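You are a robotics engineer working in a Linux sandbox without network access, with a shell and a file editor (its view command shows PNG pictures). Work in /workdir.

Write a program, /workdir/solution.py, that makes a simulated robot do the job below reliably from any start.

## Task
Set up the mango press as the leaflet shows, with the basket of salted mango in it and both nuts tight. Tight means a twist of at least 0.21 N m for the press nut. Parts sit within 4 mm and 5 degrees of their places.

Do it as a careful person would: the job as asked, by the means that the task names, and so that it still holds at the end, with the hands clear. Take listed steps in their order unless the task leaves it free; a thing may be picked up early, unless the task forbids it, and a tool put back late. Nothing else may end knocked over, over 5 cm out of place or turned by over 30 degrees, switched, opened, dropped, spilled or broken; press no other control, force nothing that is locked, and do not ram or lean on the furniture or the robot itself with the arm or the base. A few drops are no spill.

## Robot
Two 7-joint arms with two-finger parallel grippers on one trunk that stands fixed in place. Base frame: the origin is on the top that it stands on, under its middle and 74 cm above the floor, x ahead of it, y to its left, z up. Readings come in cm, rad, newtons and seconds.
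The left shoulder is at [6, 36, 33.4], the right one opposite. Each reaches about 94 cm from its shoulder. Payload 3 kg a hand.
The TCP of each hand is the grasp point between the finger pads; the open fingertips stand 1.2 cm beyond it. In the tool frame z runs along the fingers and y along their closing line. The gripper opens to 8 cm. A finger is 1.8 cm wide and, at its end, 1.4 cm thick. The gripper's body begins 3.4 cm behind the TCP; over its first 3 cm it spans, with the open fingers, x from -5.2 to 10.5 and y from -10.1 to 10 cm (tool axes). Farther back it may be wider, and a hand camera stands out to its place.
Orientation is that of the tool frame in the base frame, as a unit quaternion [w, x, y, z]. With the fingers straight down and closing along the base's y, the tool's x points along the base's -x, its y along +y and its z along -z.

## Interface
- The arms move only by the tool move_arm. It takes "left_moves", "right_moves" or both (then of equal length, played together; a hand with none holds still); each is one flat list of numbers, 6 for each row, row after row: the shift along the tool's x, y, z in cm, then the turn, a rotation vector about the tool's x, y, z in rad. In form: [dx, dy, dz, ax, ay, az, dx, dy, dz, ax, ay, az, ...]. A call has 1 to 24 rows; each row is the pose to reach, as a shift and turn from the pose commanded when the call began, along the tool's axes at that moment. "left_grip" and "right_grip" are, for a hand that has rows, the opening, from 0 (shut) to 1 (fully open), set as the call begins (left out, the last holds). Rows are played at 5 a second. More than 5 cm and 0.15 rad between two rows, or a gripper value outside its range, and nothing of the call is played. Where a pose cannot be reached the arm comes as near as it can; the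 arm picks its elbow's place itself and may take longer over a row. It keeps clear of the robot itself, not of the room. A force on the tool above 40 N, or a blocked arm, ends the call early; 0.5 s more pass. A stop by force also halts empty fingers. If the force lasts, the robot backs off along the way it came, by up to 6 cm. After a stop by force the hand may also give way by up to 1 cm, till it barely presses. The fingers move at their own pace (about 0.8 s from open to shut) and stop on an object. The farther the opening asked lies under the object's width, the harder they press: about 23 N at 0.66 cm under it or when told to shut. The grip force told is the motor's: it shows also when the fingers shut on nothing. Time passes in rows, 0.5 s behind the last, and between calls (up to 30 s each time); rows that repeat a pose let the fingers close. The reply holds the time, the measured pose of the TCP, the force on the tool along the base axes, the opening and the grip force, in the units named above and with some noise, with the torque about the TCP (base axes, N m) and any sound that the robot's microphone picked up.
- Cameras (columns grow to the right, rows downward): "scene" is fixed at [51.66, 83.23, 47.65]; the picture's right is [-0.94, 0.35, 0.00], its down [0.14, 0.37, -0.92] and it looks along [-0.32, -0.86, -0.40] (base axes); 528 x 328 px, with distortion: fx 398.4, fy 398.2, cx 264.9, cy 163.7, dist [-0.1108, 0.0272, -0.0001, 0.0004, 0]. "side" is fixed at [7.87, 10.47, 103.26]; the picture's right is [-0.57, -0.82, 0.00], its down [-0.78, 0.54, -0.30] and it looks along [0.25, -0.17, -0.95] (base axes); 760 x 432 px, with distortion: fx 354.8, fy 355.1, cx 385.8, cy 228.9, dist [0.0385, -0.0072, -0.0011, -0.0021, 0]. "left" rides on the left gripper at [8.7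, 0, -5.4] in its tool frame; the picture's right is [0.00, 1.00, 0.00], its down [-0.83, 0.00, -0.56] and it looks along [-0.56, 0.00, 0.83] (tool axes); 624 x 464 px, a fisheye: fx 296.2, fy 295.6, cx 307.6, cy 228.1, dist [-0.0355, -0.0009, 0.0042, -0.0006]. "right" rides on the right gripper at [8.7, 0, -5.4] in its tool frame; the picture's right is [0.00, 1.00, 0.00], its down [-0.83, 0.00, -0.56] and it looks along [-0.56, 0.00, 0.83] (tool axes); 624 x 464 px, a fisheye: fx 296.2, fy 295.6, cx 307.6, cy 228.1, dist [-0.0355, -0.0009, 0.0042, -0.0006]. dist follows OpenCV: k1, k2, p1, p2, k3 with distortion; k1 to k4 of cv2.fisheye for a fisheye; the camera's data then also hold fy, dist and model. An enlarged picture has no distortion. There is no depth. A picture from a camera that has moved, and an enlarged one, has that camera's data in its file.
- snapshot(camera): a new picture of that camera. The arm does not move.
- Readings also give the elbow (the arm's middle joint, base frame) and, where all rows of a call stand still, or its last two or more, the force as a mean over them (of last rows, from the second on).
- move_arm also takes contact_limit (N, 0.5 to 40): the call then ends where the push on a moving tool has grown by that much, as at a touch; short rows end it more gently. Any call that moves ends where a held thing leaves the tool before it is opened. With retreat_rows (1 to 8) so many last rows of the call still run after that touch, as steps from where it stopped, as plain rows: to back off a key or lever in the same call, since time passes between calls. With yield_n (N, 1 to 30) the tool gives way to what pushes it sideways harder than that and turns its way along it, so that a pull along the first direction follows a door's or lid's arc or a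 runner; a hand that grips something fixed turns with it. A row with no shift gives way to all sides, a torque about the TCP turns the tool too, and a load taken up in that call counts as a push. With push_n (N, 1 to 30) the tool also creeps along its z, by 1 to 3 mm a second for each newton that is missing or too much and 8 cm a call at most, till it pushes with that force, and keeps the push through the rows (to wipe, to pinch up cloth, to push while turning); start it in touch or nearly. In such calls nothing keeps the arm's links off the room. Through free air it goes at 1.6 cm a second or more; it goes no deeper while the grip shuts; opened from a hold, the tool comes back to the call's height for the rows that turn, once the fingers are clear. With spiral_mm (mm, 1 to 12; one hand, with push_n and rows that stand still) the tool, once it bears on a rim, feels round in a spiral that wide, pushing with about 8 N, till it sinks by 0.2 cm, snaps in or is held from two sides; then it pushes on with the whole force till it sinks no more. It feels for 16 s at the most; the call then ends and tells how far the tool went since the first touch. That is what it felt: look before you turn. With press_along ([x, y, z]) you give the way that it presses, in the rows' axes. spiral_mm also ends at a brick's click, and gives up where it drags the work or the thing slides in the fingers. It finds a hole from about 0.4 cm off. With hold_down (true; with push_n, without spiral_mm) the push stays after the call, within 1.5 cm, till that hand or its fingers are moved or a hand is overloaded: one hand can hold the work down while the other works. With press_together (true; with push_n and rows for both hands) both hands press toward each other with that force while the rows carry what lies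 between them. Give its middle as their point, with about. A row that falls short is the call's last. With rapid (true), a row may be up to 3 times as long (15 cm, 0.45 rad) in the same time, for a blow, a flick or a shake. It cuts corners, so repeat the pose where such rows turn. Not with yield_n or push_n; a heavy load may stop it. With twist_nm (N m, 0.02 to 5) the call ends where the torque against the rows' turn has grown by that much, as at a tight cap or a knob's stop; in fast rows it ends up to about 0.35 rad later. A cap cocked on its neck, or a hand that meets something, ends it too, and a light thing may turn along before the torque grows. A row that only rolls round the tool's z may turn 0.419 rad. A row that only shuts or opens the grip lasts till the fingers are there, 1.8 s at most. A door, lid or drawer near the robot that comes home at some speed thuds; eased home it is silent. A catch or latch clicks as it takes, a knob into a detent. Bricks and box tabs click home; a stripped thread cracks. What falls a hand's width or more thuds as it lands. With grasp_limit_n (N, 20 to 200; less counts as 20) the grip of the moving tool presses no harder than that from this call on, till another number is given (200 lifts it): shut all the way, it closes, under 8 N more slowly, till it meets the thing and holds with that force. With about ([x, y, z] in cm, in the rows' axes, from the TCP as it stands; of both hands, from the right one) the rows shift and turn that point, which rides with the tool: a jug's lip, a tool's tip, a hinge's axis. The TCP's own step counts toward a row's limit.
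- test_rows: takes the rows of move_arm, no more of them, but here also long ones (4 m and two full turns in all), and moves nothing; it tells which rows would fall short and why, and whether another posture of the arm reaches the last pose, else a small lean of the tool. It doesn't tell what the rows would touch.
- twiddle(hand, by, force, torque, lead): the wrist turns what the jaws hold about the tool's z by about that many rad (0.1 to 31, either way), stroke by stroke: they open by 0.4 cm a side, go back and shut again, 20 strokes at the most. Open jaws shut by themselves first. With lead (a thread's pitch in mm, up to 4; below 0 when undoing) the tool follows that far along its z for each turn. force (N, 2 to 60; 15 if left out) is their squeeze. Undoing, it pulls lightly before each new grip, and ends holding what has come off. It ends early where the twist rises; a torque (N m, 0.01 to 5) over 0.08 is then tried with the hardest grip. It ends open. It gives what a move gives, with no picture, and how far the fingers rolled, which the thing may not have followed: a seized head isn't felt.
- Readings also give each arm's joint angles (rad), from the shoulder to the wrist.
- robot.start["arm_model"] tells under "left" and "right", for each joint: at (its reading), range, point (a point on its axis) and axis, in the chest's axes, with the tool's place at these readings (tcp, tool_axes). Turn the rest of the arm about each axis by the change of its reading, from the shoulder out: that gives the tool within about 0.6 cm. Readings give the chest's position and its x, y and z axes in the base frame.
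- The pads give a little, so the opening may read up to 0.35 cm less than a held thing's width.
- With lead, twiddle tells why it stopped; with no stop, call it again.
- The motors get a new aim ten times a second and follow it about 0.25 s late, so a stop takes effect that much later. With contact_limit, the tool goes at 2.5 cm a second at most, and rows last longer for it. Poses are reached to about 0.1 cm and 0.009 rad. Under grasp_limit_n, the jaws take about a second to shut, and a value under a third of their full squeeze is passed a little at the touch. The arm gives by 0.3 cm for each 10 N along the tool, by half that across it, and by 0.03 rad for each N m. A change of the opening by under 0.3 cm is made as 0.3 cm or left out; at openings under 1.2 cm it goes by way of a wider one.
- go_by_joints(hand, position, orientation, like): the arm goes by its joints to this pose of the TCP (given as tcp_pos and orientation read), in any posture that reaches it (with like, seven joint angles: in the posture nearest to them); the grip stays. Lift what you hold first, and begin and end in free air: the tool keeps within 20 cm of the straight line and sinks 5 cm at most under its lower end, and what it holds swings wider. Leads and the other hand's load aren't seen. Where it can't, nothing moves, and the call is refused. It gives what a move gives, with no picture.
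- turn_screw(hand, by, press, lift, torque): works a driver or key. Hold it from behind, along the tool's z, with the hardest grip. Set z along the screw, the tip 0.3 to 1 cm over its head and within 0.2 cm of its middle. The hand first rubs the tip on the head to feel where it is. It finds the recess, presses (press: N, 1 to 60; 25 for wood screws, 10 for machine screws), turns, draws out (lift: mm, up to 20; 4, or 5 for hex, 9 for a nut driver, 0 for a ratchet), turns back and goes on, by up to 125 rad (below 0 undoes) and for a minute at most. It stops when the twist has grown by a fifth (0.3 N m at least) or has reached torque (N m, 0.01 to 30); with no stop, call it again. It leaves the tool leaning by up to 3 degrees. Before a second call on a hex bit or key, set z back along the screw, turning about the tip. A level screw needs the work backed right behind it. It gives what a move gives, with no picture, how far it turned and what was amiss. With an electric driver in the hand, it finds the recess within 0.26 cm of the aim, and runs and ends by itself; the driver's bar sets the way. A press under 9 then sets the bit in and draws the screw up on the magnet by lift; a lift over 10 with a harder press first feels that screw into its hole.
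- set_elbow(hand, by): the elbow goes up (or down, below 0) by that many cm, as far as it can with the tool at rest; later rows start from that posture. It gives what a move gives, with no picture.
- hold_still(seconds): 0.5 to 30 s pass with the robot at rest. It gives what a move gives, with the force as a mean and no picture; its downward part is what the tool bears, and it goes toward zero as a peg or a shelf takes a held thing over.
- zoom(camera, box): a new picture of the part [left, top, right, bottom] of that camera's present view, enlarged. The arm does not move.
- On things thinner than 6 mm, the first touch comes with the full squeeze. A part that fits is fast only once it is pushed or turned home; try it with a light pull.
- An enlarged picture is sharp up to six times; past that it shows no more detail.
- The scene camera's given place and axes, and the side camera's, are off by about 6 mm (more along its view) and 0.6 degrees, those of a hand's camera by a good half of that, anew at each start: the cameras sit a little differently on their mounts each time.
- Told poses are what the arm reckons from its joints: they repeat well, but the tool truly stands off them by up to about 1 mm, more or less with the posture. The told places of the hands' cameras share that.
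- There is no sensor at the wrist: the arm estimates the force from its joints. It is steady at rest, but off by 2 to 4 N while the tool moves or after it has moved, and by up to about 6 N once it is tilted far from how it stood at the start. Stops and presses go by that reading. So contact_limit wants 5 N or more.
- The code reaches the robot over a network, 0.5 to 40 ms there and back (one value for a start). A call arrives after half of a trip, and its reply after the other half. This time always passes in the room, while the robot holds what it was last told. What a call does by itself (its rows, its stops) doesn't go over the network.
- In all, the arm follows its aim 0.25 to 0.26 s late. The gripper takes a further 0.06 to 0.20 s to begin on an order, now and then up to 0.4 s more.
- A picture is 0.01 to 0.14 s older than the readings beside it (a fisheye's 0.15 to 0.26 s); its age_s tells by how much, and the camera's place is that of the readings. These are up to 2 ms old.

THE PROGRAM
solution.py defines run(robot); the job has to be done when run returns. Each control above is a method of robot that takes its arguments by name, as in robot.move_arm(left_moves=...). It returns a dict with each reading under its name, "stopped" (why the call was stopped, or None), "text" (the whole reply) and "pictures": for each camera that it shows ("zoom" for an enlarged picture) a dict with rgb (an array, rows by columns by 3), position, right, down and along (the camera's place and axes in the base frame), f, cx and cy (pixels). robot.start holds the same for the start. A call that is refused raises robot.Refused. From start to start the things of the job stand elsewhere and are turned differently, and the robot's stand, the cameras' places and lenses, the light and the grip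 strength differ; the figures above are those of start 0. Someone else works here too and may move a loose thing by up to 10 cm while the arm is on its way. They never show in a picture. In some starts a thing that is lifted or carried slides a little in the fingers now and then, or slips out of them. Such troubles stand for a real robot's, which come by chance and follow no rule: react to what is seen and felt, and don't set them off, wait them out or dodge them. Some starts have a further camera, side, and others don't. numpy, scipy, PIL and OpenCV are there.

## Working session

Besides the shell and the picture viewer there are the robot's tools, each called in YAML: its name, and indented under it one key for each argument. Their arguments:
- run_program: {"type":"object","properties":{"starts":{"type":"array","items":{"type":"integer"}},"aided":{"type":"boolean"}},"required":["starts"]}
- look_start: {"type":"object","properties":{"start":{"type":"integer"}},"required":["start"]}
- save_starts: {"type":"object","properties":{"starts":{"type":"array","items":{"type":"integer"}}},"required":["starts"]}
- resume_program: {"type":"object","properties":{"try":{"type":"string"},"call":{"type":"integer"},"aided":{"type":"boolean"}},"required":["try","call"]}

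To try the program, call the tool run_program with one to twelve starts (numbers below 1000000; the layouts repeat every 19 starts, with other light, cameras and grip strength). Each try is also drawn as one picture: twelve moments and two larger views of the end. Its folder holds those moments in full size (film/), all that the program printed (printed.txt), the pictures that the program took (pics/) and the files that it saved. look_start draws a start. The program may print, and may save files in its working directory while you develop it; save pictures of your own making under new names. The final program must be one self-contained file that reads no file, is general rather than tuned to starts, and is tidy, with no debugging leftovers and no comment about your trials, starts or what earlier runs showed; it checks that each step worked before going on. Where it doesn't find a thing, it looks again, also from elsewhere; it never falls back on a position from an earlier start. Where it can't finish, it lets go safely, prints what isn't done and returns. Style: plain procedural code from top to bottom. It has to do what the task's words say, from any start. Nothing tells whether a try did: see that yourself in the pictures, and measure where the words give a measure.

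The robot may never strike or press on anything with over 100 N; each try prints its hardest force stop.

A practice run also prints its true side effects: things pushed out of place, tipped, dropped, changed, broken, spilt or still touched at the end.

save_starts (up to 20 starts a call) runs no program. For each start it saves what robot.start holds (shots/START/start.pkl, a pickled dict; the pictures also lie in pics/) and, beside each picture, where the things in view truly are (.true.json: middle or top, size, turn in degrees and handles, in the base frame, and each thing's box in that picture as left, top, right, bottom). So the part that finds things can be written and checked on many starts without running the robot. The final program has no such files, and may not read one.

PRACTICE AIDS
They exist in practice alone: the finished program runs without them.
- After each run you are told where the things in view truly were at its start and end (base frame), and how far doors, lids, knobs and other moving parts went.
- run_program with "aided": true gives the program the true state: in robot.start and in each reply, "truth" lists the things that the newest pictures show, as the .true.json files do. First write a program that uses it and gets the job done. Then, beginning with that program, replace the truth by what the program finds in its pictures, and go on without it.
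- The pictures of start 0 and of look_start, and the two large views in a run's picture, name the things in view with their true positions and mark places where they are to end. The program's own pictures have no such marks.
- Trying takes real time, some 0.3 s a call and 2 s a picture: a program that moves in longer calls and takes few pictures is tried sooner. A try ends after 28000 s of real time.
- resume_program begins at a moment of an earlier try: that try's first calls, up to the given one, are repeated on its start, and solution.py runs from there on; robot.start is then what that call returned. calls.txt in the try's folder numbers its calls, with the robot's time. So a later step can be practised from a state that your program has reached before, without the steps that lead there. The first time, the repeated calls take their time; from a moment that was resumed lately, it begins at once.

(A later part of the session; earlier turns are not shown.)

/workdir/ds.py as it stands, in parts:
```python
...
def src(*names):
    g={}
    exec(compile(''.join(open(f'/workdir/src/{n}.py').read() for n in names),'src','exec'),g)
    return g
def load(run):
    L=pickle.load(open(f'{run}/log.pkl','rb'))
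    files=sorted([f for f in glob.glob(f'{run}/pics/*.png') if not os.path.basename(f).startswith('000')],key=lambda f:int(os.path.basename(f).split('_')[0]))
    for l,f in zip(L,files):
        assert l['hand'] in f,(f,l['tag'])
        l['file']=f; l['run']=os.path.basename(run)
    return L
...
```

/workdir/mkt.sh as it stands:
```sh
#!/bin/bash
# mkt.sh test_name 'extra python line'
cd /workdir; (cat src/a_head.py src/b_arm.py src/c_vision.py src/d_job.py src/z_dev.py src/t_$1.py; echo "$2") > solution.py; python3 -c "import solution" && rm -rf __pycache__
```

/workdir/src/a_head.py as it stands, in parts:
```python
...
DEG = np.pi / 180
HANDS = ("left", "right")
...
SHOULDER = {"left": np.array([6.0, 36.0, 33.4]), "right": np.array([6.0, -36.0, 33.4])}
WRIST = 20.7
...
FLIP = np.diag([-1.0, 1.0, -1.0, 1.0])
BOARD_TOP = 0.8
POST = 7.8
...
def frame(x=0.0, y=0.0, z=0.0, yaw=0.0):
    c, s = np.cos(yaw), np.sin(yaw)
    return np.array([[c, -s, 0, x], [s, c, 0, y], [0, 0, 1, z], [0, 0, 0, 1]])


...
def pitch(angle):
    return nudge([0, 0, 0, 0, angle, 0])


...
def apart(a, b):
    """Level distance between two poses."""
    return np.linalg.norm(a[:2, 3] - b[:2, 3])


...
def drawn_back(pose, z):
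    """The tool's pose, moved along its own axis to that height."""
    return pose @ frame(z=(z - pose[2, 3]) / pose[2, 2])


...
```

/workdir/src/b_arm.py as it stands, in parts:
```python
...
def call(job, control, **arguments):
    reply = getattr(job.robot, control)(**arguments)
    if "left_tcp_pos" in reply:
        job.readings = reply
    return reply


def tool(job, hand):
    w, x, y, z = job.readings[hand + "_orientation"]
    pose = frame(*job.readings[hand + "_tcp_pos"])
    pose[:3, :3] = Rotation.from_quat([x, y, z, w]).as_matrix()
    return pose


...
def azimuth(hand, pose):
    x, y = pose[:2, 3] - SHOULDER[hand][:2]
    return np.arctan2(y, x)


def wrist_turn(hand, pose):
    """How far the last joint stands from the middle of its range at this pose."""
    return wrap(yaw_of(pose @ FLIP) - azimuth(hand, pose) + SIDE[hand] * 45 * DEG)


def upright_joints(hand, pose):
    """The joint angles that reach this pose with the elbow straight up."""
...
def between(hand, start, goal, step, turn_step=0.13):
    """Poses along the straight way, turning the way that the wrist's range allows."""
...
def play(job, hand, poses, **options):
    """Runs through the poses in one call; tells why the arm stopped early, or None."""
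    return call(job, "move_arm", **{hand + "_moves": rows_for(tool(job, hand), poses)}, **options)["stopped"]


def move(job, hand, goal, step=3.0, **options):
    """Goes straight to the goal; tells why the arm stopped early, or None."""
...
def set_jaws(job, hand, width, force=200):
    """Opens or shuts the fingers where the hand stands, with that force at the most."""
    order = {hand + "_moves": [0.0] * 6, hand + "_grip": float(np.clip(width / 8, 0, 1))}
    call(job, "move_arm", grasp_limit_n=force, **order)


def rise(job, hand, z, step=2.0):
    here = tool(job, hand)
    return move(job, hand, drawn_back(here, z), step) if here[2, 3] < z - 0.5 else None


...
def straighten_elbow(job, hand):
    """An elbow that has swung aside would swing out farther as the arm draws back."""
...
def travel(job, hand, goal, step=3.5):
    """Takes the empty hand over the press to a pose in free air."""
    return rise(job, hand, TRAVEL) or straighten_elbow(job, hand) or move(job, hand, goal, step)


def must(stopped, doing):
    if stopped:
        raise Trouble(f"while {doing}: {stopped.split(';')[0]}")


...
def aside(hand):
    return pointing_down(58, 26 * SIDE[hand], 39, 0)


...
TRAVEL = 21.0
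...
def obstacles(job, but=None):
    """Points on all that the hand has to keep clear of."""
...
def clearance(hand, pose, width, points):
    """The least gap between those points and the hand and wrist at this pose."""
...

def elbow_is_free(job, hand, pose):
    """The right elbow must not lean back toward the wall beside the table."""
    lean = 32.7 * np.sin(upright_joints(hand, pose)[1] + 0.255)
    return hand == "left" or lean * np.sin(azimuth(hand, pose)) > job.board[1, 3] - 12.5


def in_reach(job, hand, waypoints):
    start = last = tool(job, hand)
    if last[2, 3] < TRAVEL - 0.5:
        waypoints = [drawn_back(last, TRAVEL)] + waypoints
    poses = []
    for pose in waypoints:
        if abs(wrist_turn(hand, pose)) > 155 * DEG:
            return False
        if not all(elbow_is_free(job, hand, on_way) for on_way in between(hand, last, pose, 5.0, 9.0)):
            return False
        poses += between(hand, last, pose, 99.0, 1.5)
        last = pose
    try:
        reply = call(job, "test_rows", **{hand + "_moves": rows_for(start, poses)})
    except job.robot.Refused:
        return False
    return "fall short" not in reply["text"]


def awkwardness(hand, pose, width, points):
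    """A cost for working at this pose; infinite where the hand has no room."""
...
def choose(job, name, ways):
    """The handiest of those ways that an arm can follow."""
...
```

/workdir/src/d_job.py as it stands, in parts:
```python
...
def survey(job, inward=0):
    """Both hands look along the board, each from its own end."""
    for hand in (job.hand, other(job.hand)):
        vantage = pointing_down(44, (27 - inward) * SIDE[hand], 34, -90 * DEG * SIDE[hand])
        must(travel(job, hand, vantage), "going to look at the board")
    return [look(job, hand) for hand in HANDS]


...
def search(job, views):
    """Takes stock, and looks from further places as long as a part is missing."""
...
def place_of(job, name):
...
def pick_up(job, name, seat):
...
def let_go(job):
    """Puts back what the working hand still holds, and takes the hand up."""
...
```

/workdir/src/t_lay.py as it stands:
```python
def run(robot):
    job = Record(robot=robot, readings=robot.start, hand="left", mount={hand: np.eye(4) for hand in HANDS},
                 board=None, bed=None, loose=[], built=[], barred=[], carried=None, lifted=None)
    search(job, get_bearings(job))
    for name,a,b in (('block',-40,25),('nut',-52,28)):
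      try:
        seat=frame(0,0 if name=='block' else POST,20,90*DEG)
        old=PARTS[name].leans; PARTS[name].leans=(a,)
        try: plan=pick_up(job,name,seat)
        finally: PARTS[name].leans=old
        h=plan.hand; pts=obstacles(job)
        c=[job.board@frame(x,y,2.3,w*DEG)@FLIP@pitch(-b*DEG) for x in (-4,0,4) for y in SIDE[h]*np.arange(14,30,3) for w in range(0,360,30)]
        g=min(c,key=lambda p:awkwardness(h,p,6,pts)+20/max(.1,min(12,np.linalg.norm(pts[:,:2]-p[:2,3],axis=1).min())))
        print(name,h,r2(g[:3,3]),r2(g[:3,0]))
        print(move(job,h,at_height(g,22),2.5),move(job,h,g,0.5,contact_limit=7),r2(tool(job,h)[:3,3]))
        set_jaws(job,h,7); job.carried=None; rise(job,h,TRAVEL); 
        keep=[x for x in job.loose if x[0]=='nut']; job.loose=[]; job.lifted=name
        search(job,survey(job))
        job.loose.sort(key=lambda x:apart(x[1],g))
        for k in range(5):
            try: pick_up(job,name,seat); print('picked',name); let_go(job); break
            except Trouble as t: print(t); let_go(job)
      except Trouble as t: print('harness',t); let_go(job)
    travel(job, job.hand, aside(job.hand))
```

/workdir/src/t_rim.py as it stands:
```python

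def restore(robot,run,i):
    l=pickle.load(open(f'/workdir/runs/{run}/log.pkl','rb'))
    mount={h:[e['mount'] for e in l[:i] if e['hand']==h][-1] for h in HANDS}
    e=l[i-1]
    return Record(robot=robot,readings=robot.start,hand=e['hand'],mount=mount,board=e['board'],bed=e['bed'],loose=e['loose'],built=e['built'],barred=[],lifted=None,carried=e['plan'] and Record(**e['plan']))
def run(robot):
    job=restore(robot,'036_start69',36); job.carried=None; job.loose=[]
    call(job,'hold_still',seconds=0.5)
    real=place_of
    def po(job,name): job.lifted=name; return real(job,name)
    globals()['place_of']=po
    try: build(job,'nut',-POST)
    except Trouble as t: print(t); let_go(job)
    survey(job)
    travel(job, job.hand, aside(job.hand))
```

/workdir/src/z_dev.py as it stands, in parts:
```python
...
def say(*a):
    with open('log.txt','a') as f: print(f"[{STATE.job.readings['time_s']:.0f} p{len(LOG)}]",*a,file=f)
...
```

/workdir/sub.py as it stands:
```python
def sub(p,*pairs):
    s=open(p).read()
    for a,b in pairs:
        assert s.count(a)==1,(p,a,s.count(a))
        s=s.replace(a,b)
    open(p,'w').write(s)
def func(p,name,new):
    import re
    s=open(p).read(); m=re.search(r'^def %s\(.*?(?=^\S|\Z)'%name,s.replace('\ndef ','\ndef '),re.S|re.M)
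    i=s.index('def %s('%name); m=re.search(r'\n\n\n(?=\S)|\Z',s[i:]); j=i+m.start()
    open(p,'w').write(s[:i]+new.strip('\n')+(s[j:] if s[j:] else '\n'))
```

run_program:
  starts: [60,62,73]
  aided: true

```text
start 60: the program ran to its end; ended at 95 s after 55 calls; force stops 0; side effects: none; picture: runs/038_start60/film.png
truly, at the start (base frame, cm): brine dish middle [38.2, 22.8, 2.1], turned -90.0 degrees; mango basket middle [38.8, -16.2, 4.3], turned -90.0 degrees; pressing plate middle [26.0, 21.8, 2.3], turned -90.0 degrees; pressure block middle [22.2, 13.8, 3.5], turned -158.0 degrees; press bar middle [23.8, -18.9, 1.6], turned -90.0 degrees; press nut middle [22.4, -3.8, 1.5], turned 80.0 degrees; press nut middle [30.5, -25.7, 1.5], turned -90.0 degrees; mango press leaflet middle [56.8, -4.5, 13.3], turned -89.0 degrees; press bed middle [33.0, 3.3, 8.6], turned -90.0 degrees; press work board middle [33.0, 3.3, 0.4], turned -90.0 degrees
truly, at the end (base frame, cm): brine dish middle [38.2, 22.8, 2.1], turned -90.0 degrees; mango basket middle [38.8, -16.2, 4.3], turned -90.0 degrees; pressing plate middle [26.0, 21.8, 2.3], turned -90.0 degrees; pressure block middle [22.2, 13.8, 3.5], turned -158.0 degrees; press bar middle [23.8, -18.9, 1.6], turned -90.0 degrees; press nut middle [22.4, -3.8, 1.5], turned 80.0 degrees; press nut middle [30.5, -25.7, 1.5], turned -90.0 degrees; mango press leaflet middle [56.8, -4.5, 13.3], turned -89.0 degrees
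harness neither hand can get at the block
harness while going to the nut: stopped in row 3 (right hand): the arm was blocked (hand on something outside)

start 62: the program ran to its end; ended at 97 s after 51 calls; force stops 0; side effects: none; picture: runs/038_start62/film.png
truly, at the start (base frame, cm): brine dish middle [38.2, 22.8, 2.1], turned -90.0 degrees; mango basket middle [38.8, -16.2, 4.3], turned -90.0 degrees; pressing plate middle [26.5, 19.8, 2.3], turned 81.0 degrees; pressure block middle [22.1, 10.9, 3.5], turned -45.0 degrees; press bar middle [23.8, -26.6, 1.6], turned 55.0 degrees; press nut middle [23.1, -2.6, 1.5], turned 125.0 degrees; press nut middle [33.6, -26.1, 1.5], turned 171.0 degrees; mango press leaflet middle [57.9, 9.7, 13.3], turned -89.0 degrees; press bed middle [33.0, 3.3, 8.6], turned -90.0 degrees; press work board middle [33.0, 3.3, 0.4], turned -90.0 degrees
truly, at the end (base frame, cm): brine dish middle [38.2, 22.8, 2.1], turned -90.0 degrees; mango basket middle [38.8, -16.2, 4.3], turned -90.0 degrees; pressing plate middle [26.5, 19.8, 2.3], turned 81.0 degrees; pressure block middle [22.1, 10.9, 3.5], turned -45.0 degrees; press bar middle [23.8, -26.6, 1.6], turned 55.0 degrees; press nut middle [23.1, -2.6, 1.5], turned 125.0 degrees; press nut middle [33.6, -26.1, 1.5], turned 171.0 degrees; mango press leaflet middle [57.9, 9.7, 13.3], turned -89.0 degrees
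harness neither hand can get at the block
harness while going to the nut: stopped in row 24 (right hand): the arm was blocked (hand on something outside)

start 73: the program ran to its end; ended at 88 s after 48 calls; force stops 0; side effects: none; picture: runs/038_start73/film.png
truly, at the start (base frame, cm): brine dish middle [38.4, 22.0, 2.1], turned 11.0 degrees; mango basket middle [38.8, -16.2, 4.3], turned -90.0 degrees; pressing plate middle [23.4, 21.2, 2.3], turned -5.0 degrees; pressure block middle [21.9, 10.6, 3.5], turned 175.0 degrees; press bar middle [23.8, -18.9, 1.6], turned -90.0 degrees; press nut middle [30.0, -13.2, 1.5], turned -90.0 degrees; press nut middle [29.8, -21.4, 1.5], turned -150.0 degrees; mango press leaflet middle [60.6, -4.4, 13.3], turned -91.0 degrees; press bed middle [33.0, 3.3, 8.6], turned -90.0 degrees; press work board middle [33.0, 3.3, 0.4], turned -90.0 degrees
truly, at the end (base frame, cm): brine dish middle [38.4, 22.0, 2.1], turned 11.0 degrees; mango basket middle [38.8, -16.2, 4.3], turned -90.0 degrees; pressing plate middle [23.4, 21.2, 2.3], turned -5.0 degrees; pressure block middle [21.9, 10.6, 3.5], turned 175.0 degrees; press bar middle [23.8, -18.9, 1.6], turned -90.0 degrees; press nut middle [30.0, -13.2, 1.5], turned -90.0 degrees; press nut middle [29.8, -21.4, 1.5], turned -150.0 degrees; mango press leaflet middle [60.6, -4.4, 13.3], turned -91.0 degrees; press bed middle [33.0, 3.3, 8.6], turned -90.0 degrees
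harness neither hand can get at the block
harness neither hand can get at the nut
```

```bash
cd /workdir; for s in 60 62 73; do grep -v "calib\|stock" runs/038_start$s/log.txt | cut -c1-230 | tail -8; done
```

```text
[63 p8]   no: left hand would fall short: row 3, 4 (row 3: the arm would meet the robot's body; short by 14.8 cm and 0.995 r
[63 p8]   no: left hand would fall short: row 3, 4 (row 3: the arm would meet the robot's body; short by 16.9 cm and 1.292 r
[63 p8]   no: left hand would fall short: row 3, 4, 5 (row 3: the arm would meet the robot's body; short by 5.4 cm and 0.454
[63 p8]   no: left hand would fall short: row 3, 4, 5 (row 3: joint 4 at its end (1 is at the shoulder); short by 5.5 cm and
[63 p8] LET GO neither hand can get at the block
[86 p10] PLAN nut right [30.54, -25.74, 2.4] -55 -> 120 lean 52 cost 18.7 room 1.1
[92 p10]   stop move_arm stopped in row 3 (right hand): the arm was blocked (hand on something outside); the commanded pose is now the  [44.32, -43.41, 22.25] [-0.1, -0.4, -0.8]
[92 p10] LET GO while going to the nut: stopped in row 3 (right hand): the arm was blocked (hand on something outside)
[65 p8]   no: right hand would fall short: row 3, 4 (row 3: the arm would meet the other arm; short by 10.1 cm and 0.367 rad
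[65 p8]   no: left hand would fall short: row 3, 4 (row 3: the arm would meet the robot's body; short by 12.3 cm and 0.82 ra
[65 p8]   no: left hand would fall short: row 3, 4 (row 3: the arm would meet the robot's body; short by 15.8 cm and 1.204 r
[65 p8]   no: left hand would fall short: row 3, 4, 5 (row 3: the arm would meet the robot's body; short by 4.4 cm and 0.367
[65 p8] LET GO neither hand can get at the block
[88 p10] PLAN nut right [33.71, -26.18, 2.4] -65 -> 120 lean 52 cost 16.8 room 2.1
[94 p10]   stop move_arm stopped in row 24 (right hand): the arm was blocked (hand on something outside); the commanded pose is now the [43.94, -44.44, 23.25] [-1.0, 0.0, -0.5]
[94 p10] LET GO while going to the nut: stopped in row 24 (right hand): the arm was blocked (hand on something outside)
[64 p8]   no: right hand would fall short: row 3, 4 (row 3: the arm would meet the other arm; short by 11.0 cm and 0.401 rad
[64 p8]   no: right hand would fall short: row 2, 3 (row 2: the arm would meet the other arm; short by 8.4 cm and 0.279 rad;
[64 p8]   no: left hand would fall short: row 3, 4 (row 3: the arm would meet the robot's body; short by 12.2 cm and 0.82 ra
[64 p8]   no: left hand would fall short: row 3, 4 (row 3: the arm would meet the robot's body; short by 15.8 cm and 1.187 r
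[64 p8]   no: left hand would fall short: row 3, 4, 5 (row 3: the arm would meet the robot's body; short by 4.5 cm and 0.367
[64 p8]   no: left hand would fall short: row 3, 4, 5 (row 3: joint 4 at its end (1 is at the shoulder); short by 5.0 cm and
[64 p8] LET GO neither hand can get at the block
[73 p10] LET GO neither hand can get at the nut
```

View /workdir/runs/038_start62/film.png

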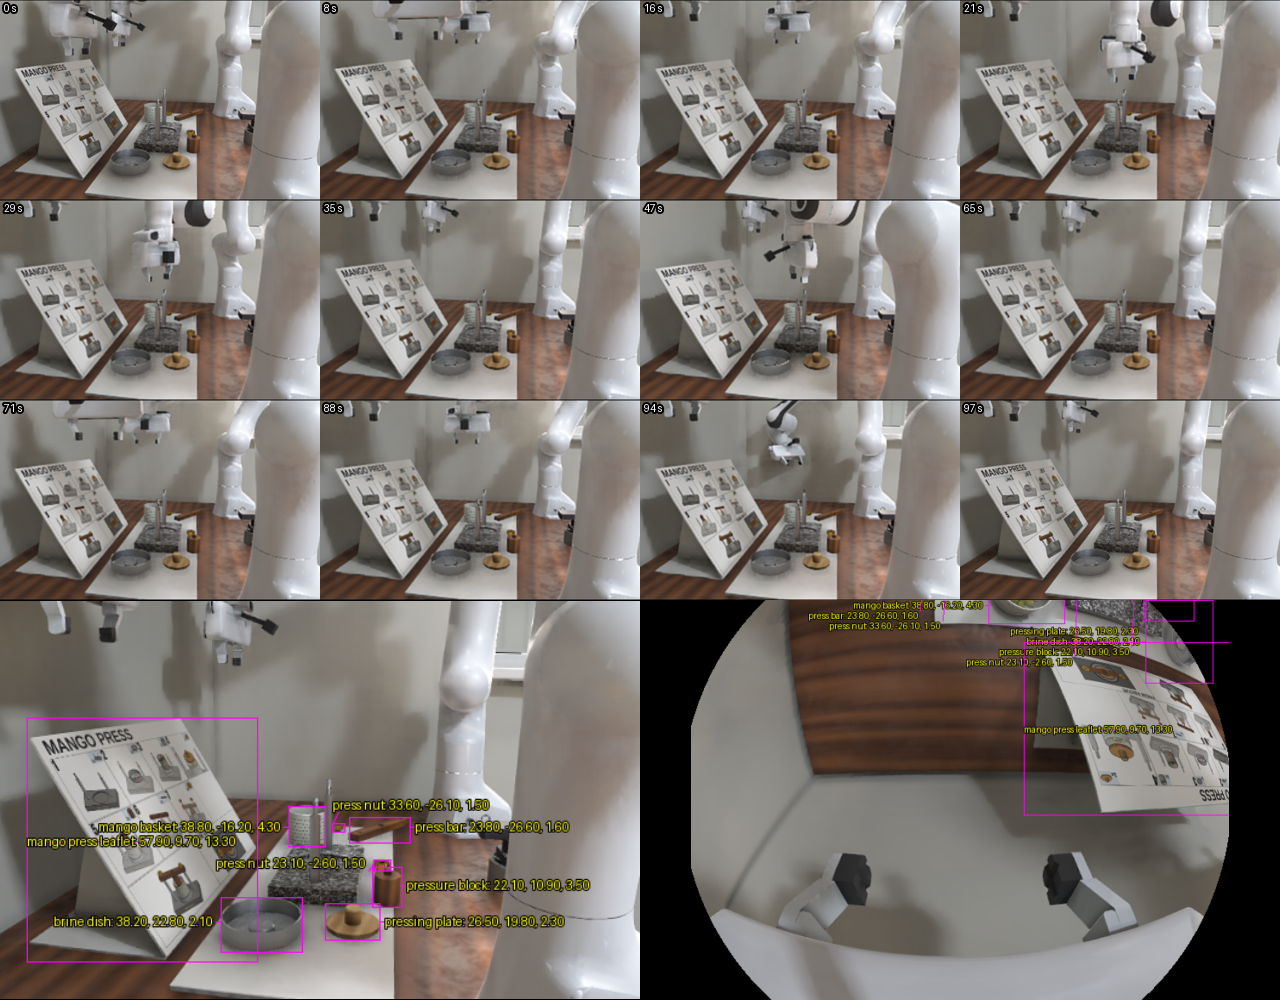

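```bash
cd /workdir; python3 - <<'P'
from sub import *
func('src/b_arm.py','elbow_is_free','''def clears_wall(job, hand, pose):
    """Neither the right elbow nor the wrist may come near the wall beside the table."""
    lean = 32.7 * np.sin(upright_joints(hand, pose)[1] + 0.255)
    elbow, wrist = SHOULDER[hand][1] + lean * np.sin(azimuth(hand, pose)), (pose @ frame(z=-WRIST))[1, 3]
    return hand == "left" or min(elbow, wrist) > job.board[1, 3] - 48.5
''')
sub('src/b_arm.py',("all(elbow_is_free(","all(clears_wall("))
s=open('src/t_rim.py').read()
head=s[:s.index('def run(robot)')]
open('src/t_lay.py','w').write(head+'''def run(robot):
    job=restore(robot,RUN,IDX); job.carried=None
    call(job,'hold_still',seconds=0.5); rng=np.random.default_rng(1)
    for name,g,a,b,spots in (('block',2.4,42,-22,[(0,24),(-3,22),(2,25)]),('nut',1.65,52,-28,[(2,-22),(-2,-20),(0,-24)])):
     for spot in spots:
      try:
        seat=frame(0,0 if name=='block' else POST,20,90*DEG); there=job.board@frame(*spot,BOARD_TOP)
        job.loose.sort(key=lambda x:apart(x[1],there)); job.lifted=None
        if apart(place_of(job,name),there)>8:
            plan=pick_up(job,name,seat); plan.grasp=frame(*(there-plan.place)[:3,3])@plan.grasp; plan.place=there; let_go(job)
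        place=place_of(job,name); pts=obstacles(job,place)
        ways=[]
        for h in HANDS:
          for w in range(0,360,20):
            gr,re=(place@frame(z=z,yaw=w*DEG)@pitch(t*DEG)@FLIP for t,z in ((a,g),(b,g+.3)))
            ways.append(Record(hand=h,grasp=gr,rest=re,cost=sum(awkwardness(h,p,6,pts) for p in (gr,re))+8*rng.random()))
        p=choose(job,name,ways); h=p.hand
        must(travel(job,h,drawn_back(p.grasp,TRAVEL)),'a'); set_jaws(job,h,6); must(move(job,h,p.grasp,.5,contact_limit=9),'b'); set_jaws(job,h,0)
        move(job,h,frame(z=2)@p.grasp,.5); move(job,h,frame(z=2)@p.rest,.5); move(job,h,p.rest,.3,contact_limit=7); set_jaws(job,h,7); rise(job,h,TRAVEL)
        job.loose=[]; job.lifted=name; say('LAID')
        search(job,survey(job)); job.loose.sort(key=lambda x:apart(x[1],there))
        for k in range(5):
            try: pick_up(job,name,seat); print('picked',name); let_go(job); break
            except Trouble as t: print(t); let_go(job)
      except Trouble as t: print('harness',t); let_go(job)
    travel(job, job.hand, aside(job.hand))
''')
P
grep -n "PLAN block" -B2 runs/032_start73/log.txt | cut -c1-120;  grep -n "PLAN block" -B2 runs/032_start60/log.txt | cut -c1-120; grep snapshot runs/032_start60/calls.txt | sed -n 24,28p
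python3 - <<'P'
import pickle
l=pickle.load(open('/workdir/runs/032_start60/log.pkl','rb'))
for i in range(24,29): print(i,l[i]['tag'],l[i]['time'],[n for n,_ in l[i]['built']],[n for n,_ in l[i]['loose']])
P
```

```text
39-[218 p26]   press [33.03, 3.41, 0.94] -0.0 0.59 err [0.03, 0.11, 0.14] tilt 0 yaw 0
40-[218 p26]   seated plate [-0.03, 0.01, -0.08] 0.1 0.65 err [0.02, 0.08, 0.06] tilt 0 yaw 5
41:[218 p26] PLAN block right [21.68, 10.57, 4.4] 0 -> 50 lean 0 cost 4.8 room 2.9
43-[228 p28]   press [33.01, 3.22, 0.91] 0.1 0.69 err [0.01, -0.08, 0.11] tilt 0 yaw 0
44-[228 p28]   seated plate [-0.0, -0.03, 0.01] 0.3 0.71 err [-0.05, -0.08, 0.12] tilt 0 yaw -99
45:[228 p28] PLAN block right [21.92, 13.64, 4.4] -165 -> 130 lean 0 cost 4.7 room 1.8
143 199.8 s snapshot
153 212.0 s snapshot
157 217.3 s snapshot
164 224.7 s snapshot
168 228.2 s snapshot
24 line_up 212.0 ['dish', 'basket'] ['bar', 'block', 'nut', 'nut']
25 line_up 217.3 ['dish', 'basket'] ['bar', 'block', 'nut', 'nut']
26 is_home 224.7 ['dish', 'basket'] ['bar', 'block', 'nut', 'nut']
27 sits_well 228.2 ['dish', 'basket'] ['bar', 'block', 'nut', 'nut']
28 aim_grasp 235.0 ['dish', 'basket', 'plate'] ['bar', 'block', 'nut', 'nut']
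```

```bash
cd /workdir; ./mkt.sh lay "RUN='032_start60';IDX=29"
```

```text
(no output)
```

resume_program:
  try: "032_start60"
  call: 168
  aided: true

```text
start 60: the program ran to its end; ended at 875 s after 370 calls; force stops 0; side effects: none; picture: runs/039_start60/film.png
truly, at the start (base frame, cm): brine dish middle [38.2, 22.8, 2.1], turned -90.0 degrees; mango basket middle [38.8, -16.2, 4.3], turned -90.0 degrees; pressing plate middle [26.0, 21.8, 2.3], turned -90.0 degrees; pressure block middle [22.2, 13.8, 3.5], turned -158.0 degrees; press bar middle [23.8, -18.9, 1.6], turned -90.0 degrees; press nut middle [22.4, -3.8, 1.5], turned 80.0 degrees; press nut middle [30.5, -25.7, 1.5], turned -90.0 degrees; mango press leaflet middle [56.8, -4.5, 13.3], turned -89.0 degrees; press bed middle [33.0, 3.3, 8.6], turned -90.0 degrees; press work board middle [33.0, 3.3, 0.4], turned -90.0 degrees
truly, at the end (base frame, cm): brine dish middle [33.0, 3.3, 4.2], turned -78.0 degrees; mango basket middle [33.0, 3.3, 6.8], turned -91.0 degrees; pressing plate middle [33.1, 3.3, 10.0], turned -99.0 degrees; pressure block middle [32.9, 28.2, 3.5], turned -128.0 degrees; press bar middle [23.8, -18.9, 1.6], turned -90.0 degrees; press nut middle [22.4, -3.8, 1.5], turned 80.0 degrees; press nut middle [31.0, -16.6, 1.5], turned -98.0 degrees; mango press leaflet middle [56.8, -4.5, 13.3], turned -89.0 degrees; press bed middle [33.0, 3.3, 8.6], turned -90.0 degrees
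the block lay on its side
the block has been moved
picked block
the block lay on its side
the block has been moved
while lifting the block: stopped in row 4 (right hand): the held thing left the tool
picked block
the block lay on its side
the block has been moved
picked block
harness while lifting the nut: stopped in row 9 (left hand): the held thing left the tool
harness neither hand can get at the nut
harness neither hand can get at the nut
```

```bash
cd /workdir
grep -v "  no:\|  grip\|  press" runs/039_start60/log.txt | cut -c1-190 | sed -n '1,22p;60,90p'
```

```text
[229 p0] PLAN block right [21.92, 13.64, 4.4] -165 -> 130 lean 0 cost 4.4 room 1.8
[236 p1]   locate block [22.2, 13.79, 0.8] 0.58 err [-0.0, -0.01, -0.0] tilt 0 yaw -158
[246 p2]   locate block [22.11, 13.74, 0.82] 0.62 err [-0.09, -0.06, 0.02] tilt 0 yaw -158
[254 p2] LET GO None
[278 p2] PLAN block left [32.85, 27.25, 3.2] 60 -> 60 lean 42 cost 27.6 room 3.4
[301 p2]   stop move_arm stopped in row 7 (left hand): the force on the tool changed by as much as was asked; the commanded pose now li [32.87, 27.21, 3.64] [0.4, -0.2, 5.1]
[304 p2] LAID
[311 p2] go_by_joints ('left', [-22.29, 19.89, 36.52], [-8.8, 43.6, 61.5], [0.61, -0.78, 0.27, 2.92, -0.2, 1.09, 1.95]) 
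[322 p4] stock True [('bar', [23.77, -18.97, 0.8]), ('block', [32.72, 28.64, 2.79]), ('nut', [30.51, -25.8, 0.8]), ('nut', [22.31, -3.84, 0.8])]
[332 p4] go_by_joints ('right', [-0.1, -42.71, 64.8], [-1.39, -37.88, 65.2], [0.24, -0.49, -0.01, 2.54, -0.01, 1.09, -1.33]) 
[336 p4] PLAN block left [31.69, 26.69, 3.04] 62 -> 62 lean 20 cost 21.1 room 1.7
[338 p4] go_by_joints ('left', [5.2, 54.29, 60.49], [-1.19, 37.89, 65.19], [0.24, -0.48, -0.01, 2.54, -0.0, 1.09, -1.34]) 
[345 p5]   locate block [32.74, 28.92, 2.79] 0.38 err [1.34, 2.52, 2.69] tilt 90 yaw 150
[358 p6]   locate block [32.78, 29.06, 2.78] 0.59 err [1.38, 2.66, 2.68] tilt 90 yaw 150
[370 p6] LET GO the block lay on its side
[374 p6]   stop move_arm stopped in row 6 (left hand): the force on the tool changed by as much as was asked; the commanded pose now li [31.95, 27.05, 3.52] [1.1, 1.2, 1.7]
[384 p6] go_by_joints ('left', [16.98, 28.81, 63.28], [10.5, 39.79, 65.49], [0.02, -0.09, -0.49, 2.34, 0.36, 1.52, 0.49]) 
[387 p6] PLAN block right [31.69, 26.69, 4.4] 120 -> 130 lean 0 cost 3.9 room 2.9
[393 p7]   locate block [32.03, 26.58, 0.8] 0.17 err [-0.27, -1.32, -0.0] tilt 0 yaw -131
[393 p7] LET GO the block has been moved
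[393 p7] PLAN block right [32.31, 27.84, 4.39] 120 -> 130 lean 0 cost 3.9 room 2.9
[397 p7] go_by_joints ('right', [19.91, -18.59, 57.29], [13.89, -16.31, 58.3], [1.2, 0.45, -0.02, 1.6, 0.01, 1.09, -0.92]) 
[667 p18] ELBOW gap 1.1 [1.72, -47.7, 63.59] [43.97, -26.95, 34.04]
[668 p19] ELBOW gap 1.1 [1.72, -47.7, 63.59] [43.97, -26.95, 34.04]
[668 p20] stock True [('bar', [23.77, -18.98, 0.8]), ('block', [33.34, 28.96, 2.8]), ('nut', [30.53, -25.77, 0.8]), ('nut', [22.32, -3.81, 0.8])]
[679 p20] go_by_joints ('right', [1.72, -47.7, 63.59], [-1.58, -37.68, 65.12], [0.22, -0.5, 0.01, 2.55, 0.01, 1.08, -1.34]) 
[682 p20] PLAN block left [32.34, 27.0, 3.05] 63 -> 63 lean 20 cost 20.4 room 1.9
[684 p20] go_by_joints ('left', [4.8, 53.88, 60.71], [-1.39, 37.89, 65.2], [0.24, -0.49, -0.01, 2.55, -0.01, 1.08, -1.34]) 
[692 p21]   locate block [33.25, 29.29, 2.79] 0.41 err [1.25, 2.49, 2.69] tilt 90 yaw 151
[704 p22]   locate block [33.35, 29.38, 2.77] 0.58 err [1.35, 2.58, 2.67] tilt 90 yaw 151
[717 p22] LET GO the block lay on its side
[721 p22]   stop move_arm stopped in row 6 (left hand): the force on the tool changed by as much as was asked; the commanded pose now li [32.58, 27.41, 3.58] [0.8, 0.6, 1.0]
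[729 p22] PLAN block right [32.34, 27.0, 4.4] 120 -> 130 lean 0 cost 4.1 room 2.9
[735 p23]   locate block [32.71, 26.95, 0.8] 0.17 err [-0.19, -1.25, -0.0] tilt 0 yaw -128
[735 p23] LET GO the block has been moved
[735 p23] PLAN block right [32.96, 28.21, 4.4] 120 -> 130 lean 0 cost 4.1 room 2.9
[739 p23] go_by_joints ('right', [20.19, -18.4, 56.88], [14.0, -16.0, 57.98], [1.2, 0.46, -0.03, 1.58, 0.01, 1.1, -0.92]) 
[741 p24]   locate block [32.95, 28.2, 0.8] 0.74 err [0.05, 0.0, -0.0] tilt 0 yaw -128
[752 p25]   locate block [32.91, 28.2, 0.81] 0.76 err [0.01, -0.0, 0.01] tilt 0 yaw -128
[761 p25] LET GO None
[772 p25]   stop move_arm stopped in row 12 (right hand): the force on the tool changed by as much as was asked; the commanded pose now  [32.89, 28.24, 4.44] [-0.1, -0.2, 0.1]
[780 p25] PLAN nut left [30.53, -25.77, 2.15] -170 -> -120 lean 0 cost 3.9 room 3.2
[784 p25] go_by_joints ('left', [10.3, 21.29, 62.3], [11.21, 34.92, 65.61], [0.15, -0.09, 0.04, 2.03, 0.01, 1.21, 0.18]) 
[790 p26]   locate nut [30.19, -25.84, 0.8] 0.7 err [-0.31, -0.14, 0.0] tilt 0 yaw -90
[802 p27]   locate nut [30.27, -25.83, 0.79] 0.64 err [-0.23, -0.13, -0.01] tilt 0 yaw -90
[810 p27]   stop move_arm stopped in row 9 (left hand): the held thing left the tool; the commanded pose is now the measured one [30.26, -25.85, 14.0] [-0.4, -0.9, -0.9]
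[810 p27] LET GO while lifting the nut: stopped in row 9 (left hand): the held thing left the tool
[814 p27] PLAN nut left [30.27, -25.83, 2.14] -170 -> -120 lean 0 cost 3.4 room 3.0
[818 p28]   locate nut [30.15, -25.92, 0.8] 0.66 err [-0.35, -0.12, 0.0] tilt 0 yaw -99
[830 p29]   locate nut [30.28, -25.92, 0.8] 0.63 err [-0.22, -0.12, -0.0] tilt 0 yaw -99
[840 p30]   held upturned nut [0.01, 0.06, 0.89] [-0.04, -0.06, -0.0] foot 20.1 0.33 open 2.9 
[840 p30]   held nut [-0.15, 0.07, 1.41] [-0.04, -0.06, -0.0] foot 19.58 0.62 open 2.9 err [-0.33, -0.12, -0.12] tilt 1 yaw -98
[840 p30] LET GO None
```

```bash
cd /workdir; grep -v "  no:\|  grip\|  press" runs/039_start60/log.txt | cut -c1-190 | sed -n '50,60p'; grep -h ELBOW runs/02[0-8]*/log.txt | awk '{print $5,$9,$10,$11}' | sort | uniq -c | sort -k2 -n | head; for d in runs/032*; do echo -n "$(grep -c go_by_joints $d/log.txt) "; done; grep -h "go_by_joints ('right" runs/032*/log.txt runs/027*/log.txt | cut -c1-150 | head -12
```

```text
[578 p16] LET GO while lifting the block: stopped in row 4 (right hand): the held thing left the tool
[583 p16] PLAN block right [32.5, 28.2, 4.41] 120 -> 130 lean 0 cost 4.0 room 2.9
[586 p17]   locate block [32.45, 28.12, 0.8] 0.67 err [0.05, -0.08, -0.0] tilt 0 yaw -124
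[596 p18]   locate block [32.44, 28.16, 0.81] 0.66 err [0.04, -0.04, 0.01] tilt 0 yaw -124
[606 p18] LET GO None
[623 p18] PLAN block left [32.44, 28.16, 3.21] 60 -> 60 lean 42 cost 20.2 room 3.7
[646 p18]   stop move_arm stopped in row 7 (left hand): the force on the tool changed by as much as was asked; the commanded pose now li [32.45, 28.14, 3.68] [0.6, -0.8, 3.0]
[650 p18] LAID
[658 p18] go_by_joints ('left', [-22.2, 19.7, 35.4], [-9.9, 43.32, 60.89], [0.57, -0.81, 0.3, 2.93, -0.18, 1.11, 1.92]) 
[666 p18] ELBOW gap 1.1 [1.72, -47.7, 63.59] [43.98, -26.94, 34.05]
[667 p18] ELBOW gap 1.1 [1.72, -47.7, 63.59] [43.97, -26.95, 34.04]
3 4 1 4 4 2 20 2 
```

```bash
cd /workdir; python3 - <<'P'
from sub import *
func('src/b_arm.py','travel','''def travel(job, hand, goal):
    """Takes the empty hand over the press to a pose in free air, in legs that keep the elbow in check."""
    stopped = rise(job, hand, TRAVEL)
    for _ in range(8):
        stopped = stopped or straighten_elbow(job, hand)
        poses = between(hand, tool(job, hand), goal, 3.5)
        if stopped or len(poses) <= 8:
            break
        stopped = play(job, hand, poses[:min(len(poses) - 4, 10)])
    return stopped or move(job, hand, goal, 3.5)
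''')
sub('src/t_lay.py',("(('block',2.4,42,-22,[(0,24),(-3,22),(2,25)]),('nut',1.65,52,-28,[(2,-22),(-2,-20),(0,-24)]))","(('nut',1.65,52,-28,[(2,24)]*5),)"),("+8*rng.random()","+25*rng.random()"))
P
grep -n "travel(" src/*.py | grep -v "^src/t_\|aided" | cut -c1-140; ./mkt.sh lay "RUN='032_start60';IDX=29"
```

```text
src/b_arm.py:144:def travel(job, hand, goal):
src/b_arm.py:314:        must(travel(job, idle, aside(idle)), f"taking the {idle} arm aside")
src/b_arm.py:322:        if in_reach(job, hand, waypoints) and not travel(job, hand, waypoints[0]):
src/d_job.py:7:        must(travel(job, hand, vantage), "going to look at the board")
src/d_job.py:123:    stopped = travel(job, hand, drawn_back(plan.grasp, carry_height(name)))
src/d_job.py:177:        stopped = stopped or travel(job, hand, waits[hand]) or swing_to(job, hand, meets[hand] @ frame(z=-9), level)
src/d_job.py:377:    travel(job, job.hand, aside(job.hand))
```

resume_program:
  try: "032_start60"
  call: 168
  aided: true

```text
start 60: the program ran to its end; ended at 483 s after 122 calls; force stops 0; side effects: none; picture: runs/040_start60/film.png
truly, at the start (base frame, cm): brine dish middle [38.2, 22.8, 2.1], turned -90.0 degrees; mango basket middle [38.8, -16.2, 4.3], turned -90.0 degrees; pressing plate middle [26.0, 21.8, 2.3], turned -90.0 degrees; pressure block middle [22.2, 13.8, 3.5], turned -158.0 degrees; press bar middle [23.8, -18.9, 1.6], turned -90.0 degrees; press nut middle [22.4, -3.8, 1.5], turned 80.0 degrees; press nut middle [30.5, -25.7, 1.5], turned -90.0 degrees; mango press leaflet middle [56.8, -4.5, 13.3], turned -89.0 degrees; press bed middle [33.0, 3.3, 8.6], turned -90.0 degrees; press work board middle [33.0, 3.3, 0.4], turned -90.0 degrees
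truly, at the end (base frame, cm): brine dish middle [33.0, 3.3, 4.2], turned -78.0 degrees; mango basket middle [33.0, 3.3, 6.8], turned -91.0 degrees; pressing plate middle [33.1, 3.3, 10.0], turned -99.0 degrees; pressure block middle [22.2, 13.8, 3.5], turned -158.0 degrees; press bar middle [23.8, -18.9, 1.6], turned -90.0 degrees; press nut middle [7.9, -3.5, 0.7], turned 86.0 degrees; press nut middle [35.0, 27.3, 1.5], turned -91.0 degrees; mango press leaflet middle [56.8, -4.5, 13.3], turned -89.0 degrees
harness while lifting the nut: stopped in row 10 (left hand): the held thing left the tool
harness the nut is no longer where it was
harness neither hand can get at the nut
harness neither hand can get at the nut
harness neither hand can get at the nut
```

```bash
cd /workdir; grep -v "  no:\|  grip\|  press" runs/040_start60/log.txt | cut -c1-190 | head -48; grep -c "no:" runs/040_start60/log.txt
```

```text
[234 p0] PLAN nut left [22.32, -3.79, 2.29] -15 -> -120 lean 10 cost 10.6 room 0.8
[240 p1]   locate nut [22.41, -3.8, 0.8] 0.74 err [0.01, -0.0, -0.0] tilt 0 yaw 80
[252 p2]   locate nut [22.45, -3.84, 0.78] 0.53 err [0.05, -0.04, -0.02] tilt 0 yaw 80
[260 p2]   stop move_arm stopped in row 10 (left hand): the held thing left the tool; the commanded pose is now the measured one [20.06, -3.26, 15.74] [1.8, -0.8, 1.6]
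[260 p2] SOUND heard: thud
[260 p2] LET GO while lifting the nut: stopped in row 10 (left hand): the held thing left the tool
[264 p2] PLAN nut left [22.45, -3.84, 2.27] -15 -> -120 lean 10 cost 10.4 room 0.7
[268 p3]   locate nut [22.1, -3.88, 0.8] 0.01 err [14.2, -0.38, 0.8] tilt 180 yaw 86
[268 p3] LET GO the nut is no longer where it was
[268 p3] PLAN nut left [30.52, -25.77, 2.15] -170 -> -120 lean 0 cost 3.4 room 3.2
[277 p4]   locate nut [30.18, -25.84, 0.8] 0.7 err [-0.32, -0.14, 0.0] tilt 0 yaw -90
[289 p5]   locate nut [30.31, -25.84, 0.79] 0.6 err [-0.19, -0.14, -0.01] tilt 0 yaw -90
[298 p6]   held upturned nut [-0.06, 0.09, 0.91] [-0.01, -0.15, -0.0] foot 20.11 0.31 open 2.91 
[298 p6]   held nut [-0.13, 0.08, 1.39] [-0.02, -0.12, -0.0] foot 19.63 0.59 open 2.91 err [-0.3, -0.18, -0.07] tilt 1 yaw -91
[298 p6] LET GO None
[319 p6] LET GO neither hand can get at the nut
[328 p8] stock False [('bar', [23.77, -19.0, 0.8]), ('block', [22.15, 13.55, 0.8]), ('nut', [34.99, 27.03, 0.8])]
[341 p8] go_by_joints ('right', [-0.1, -42.61, 64.81], [-1.39, -37.9, 65.2], [0.24, -0.49, -0.0, 2.54, -0.0, 1.08, -1.32]) 
[345 p8] go_by_joints ('right', [-5.08, -34.99, 64.11], [-2.4, -40.29, 64.7], [0.5, -0.55, 0.03, 2.66, 0.01, 1.03, 0.03]) 
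[347 p9] stock False [('bar', [23.77, -19.0, 0.8]), ('block', [22.09, 13.86, 0.8]), ('nut', [34.99, 27.03, 0.8])]
[362 p10] stock False [('bar', [23.77, -19.0, 0.8]), ('block', [22.09, 13.86, 0.8]), ('nut', [34.93, 27.26, 0.8])]
[384 p11] stock True [('bar', [23.77, -19.0, 0.8]), ('block', [22.09, 13.86, 0.8]), ('nut', [34.93, 27.26, 0.8]), ('nut', [8.28, -3.68, 0.0])]
[384 p11] LET GO neither hand can get at the nut
[411 p13] stock False [('bar', [23.75, -19.0, 0.8]), ('block', [22.15, 13.53, 0.8]), ('nut', [34.98, 27.03, 0.8])]
[425 p13] go_by_joints ('right', [-4.39, -36.6, 64.31], [-2.41, -40.4, 64.6], [0.5, -0.55, 0.02, 2.67, 0.0, 1.02, 0.04]) 
[427 p14] stock False [('bar', [23.75, -19.0, 0.8]), ('block', [22.11, 13.9, 0.8]), ('nut', [34.98, 27.03, 0.8])]
[441 p15] stock False [('bar', [23.75, -19.0, 0.8]), ('block', [22.11, 13.9, 0.8]), ('nut', [34.95, 27.28, 0.8])]
[463 p16] stock True [('bar', [23.75, -19.0, 0.8]), ('block', [22.11, 13.9, 0.8]), ('nut', [34.95, 27.28, 0.8]), ('nut', [8.3, -3.7, 0.0])]
[463 p16] LET GO neither hand can get at the nut
0
```

```bash
cd /workdir
python3 - <<'P'
import ds,numpy as np,pickle
g=ds.src('a_head','b_arm'); globals().update(g)
e=pickle.load(open('runs/040_start60/log.pkl','rb'))[5]
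job=Record(bed=e['bed'],board=e['board'],built=e['built'],loose=e['loose'])
print([(n,np.round(p[:3,3],1)) for n,p in job.loose])
place=job.board@frame(2,24,BOARD_TOP); pts=obstacles(job,place)
for w in range(0,360,40):
    gr,re=(place@frame(z=z,yaw=w*DEG)@pitch(t*DEG)@FLIP for t,z in ((52,1.65),(-28,1.95)))
    print(w,[round(clearance('left',p,6,pts),1) for p in (gr,re)],round(wrist_turn('left',gr)/DEG))
P
tail -n +228 runs/040_start60/calls.txt | head -14 | tr '\n' ';'
```

```text
[('block', array([21.9, 13.6,  0.8])), ('bar', array([ 23.8, -19. ,   0.8]))]
0 [np.float64(-5.5), np.float64(3.0)] 62
40 [np.float64(-1.1), np.float64(1.4)] 102
80 [np.float64(1.2), np.float64(-0.7)] 142
120 [np.float64(3.6), np.float64(1.5)] -178
160 [np.float64(3.6), np.float64(0.4)] -138
200 [np.float64(1.4), np.float64(0.4)] -98
240 [np.float64(-3.5), np.float64(2.0)] -58
280 [np.float64(-5.5), np.float64(2.7)] -18
320 [np.float64(-5.0), np.float64(4.3)] 22
228 312.6 s move_arm;229 315.9 s move_arm;230 316.8 s move_arm;231 319.3 s move_arm;232 321.4 s move_arm;233 322.7 s move_arm;234 325.0 s move_arm;235 326.3 s move_arm;236 327.3 s hold_still;237 327.3 s snapshot;238 328.4 s hold_still;239 328.4 s snapshot;240 338.6 s move_arm;241 339.9 s move_arm;
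```

```bash
cd /workdir; python3 - <<'P'
from sub import *
sub('src/t_lay.py',("[(2,24)]*5","[(-2,27)]*4"),("    call(job,'hold_still',seconds=0.5); rng","    job.loose=[x for x in job.loose if not (x[0]=='nut' and x[1][0,3]<25)]\n    call(job,'hold_still',seconds=0.5); rng"),("range(0,360,20)","range(0,360,10)"))
P
./mkt.sh lay "RUN='032_start60';IDX=29"
```

```text
(no output)
```

resume_program:
  try: "032_start60"
  call: 168
  aided: true

```text
start 60: the program ran to its end; ended at 565 s after 232 calls; force stops 0; side effects: press nut0 was dropped, not set down; press nut1 was dropped, not set down; picture: runs/041_start60/film.png
truly, at the start (base frame, cm): brine dish middle [38.2, 22.8, 2.1], turned -90.0 degrees; mango basket middle [38.8, -16.2, 4.3], turned -90.0 degrees; pressing plate middle [26.0, 21.8, 2.3], turned -90.0 degrees; pressure block middle [22.2, 13.8, 3.5], turned -158.0 degrees; press bar middle [23.8, -18.9, 1.6], turned -90.0 degrees; press nut middle [22.4, -3.8, 1.5], turned 80.0 degrees; press nut middle [30.5, -25.7, 1.5], turned -90.0 degrees; mango press leaflet middle [56.8, -4.5, 13.3], turned -89.0 degrees; press bed middle [33.0, 3.3, 8.6], turned -90.0 degrees; press work board middle [33.0, 3.3, 0.4], turned -90.0 degrees
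truly, at the end (base frame, cm): brine dish middle [33.0, 3.3, 4.2], turned -78.0 degrees; mango basket middle [33.0, 3.3, 6.8], turned -91.0 degrees; pressing plate middle [33.1, 3.3, 10.0], turned -99.0 degrees; pressure block middle [22.2, 13.8, 3.5], turned -158.0 degrees; press bar middle [23.8, -18.9, 1.6], turned -90.0 degrees; press nut middle [28.5, 30.4, 1.5], turned 76.0 degrees; press nut middle [44.0, 26.0, 2.3], turned 160.0 degrees; mango press leaflet middle [56.8, -4.5, 13.3], turned -89.0 degrees
harness neither hand can get at the nut
picked nut
harness the nut has been moved
harness neither hand can get at the nut
```

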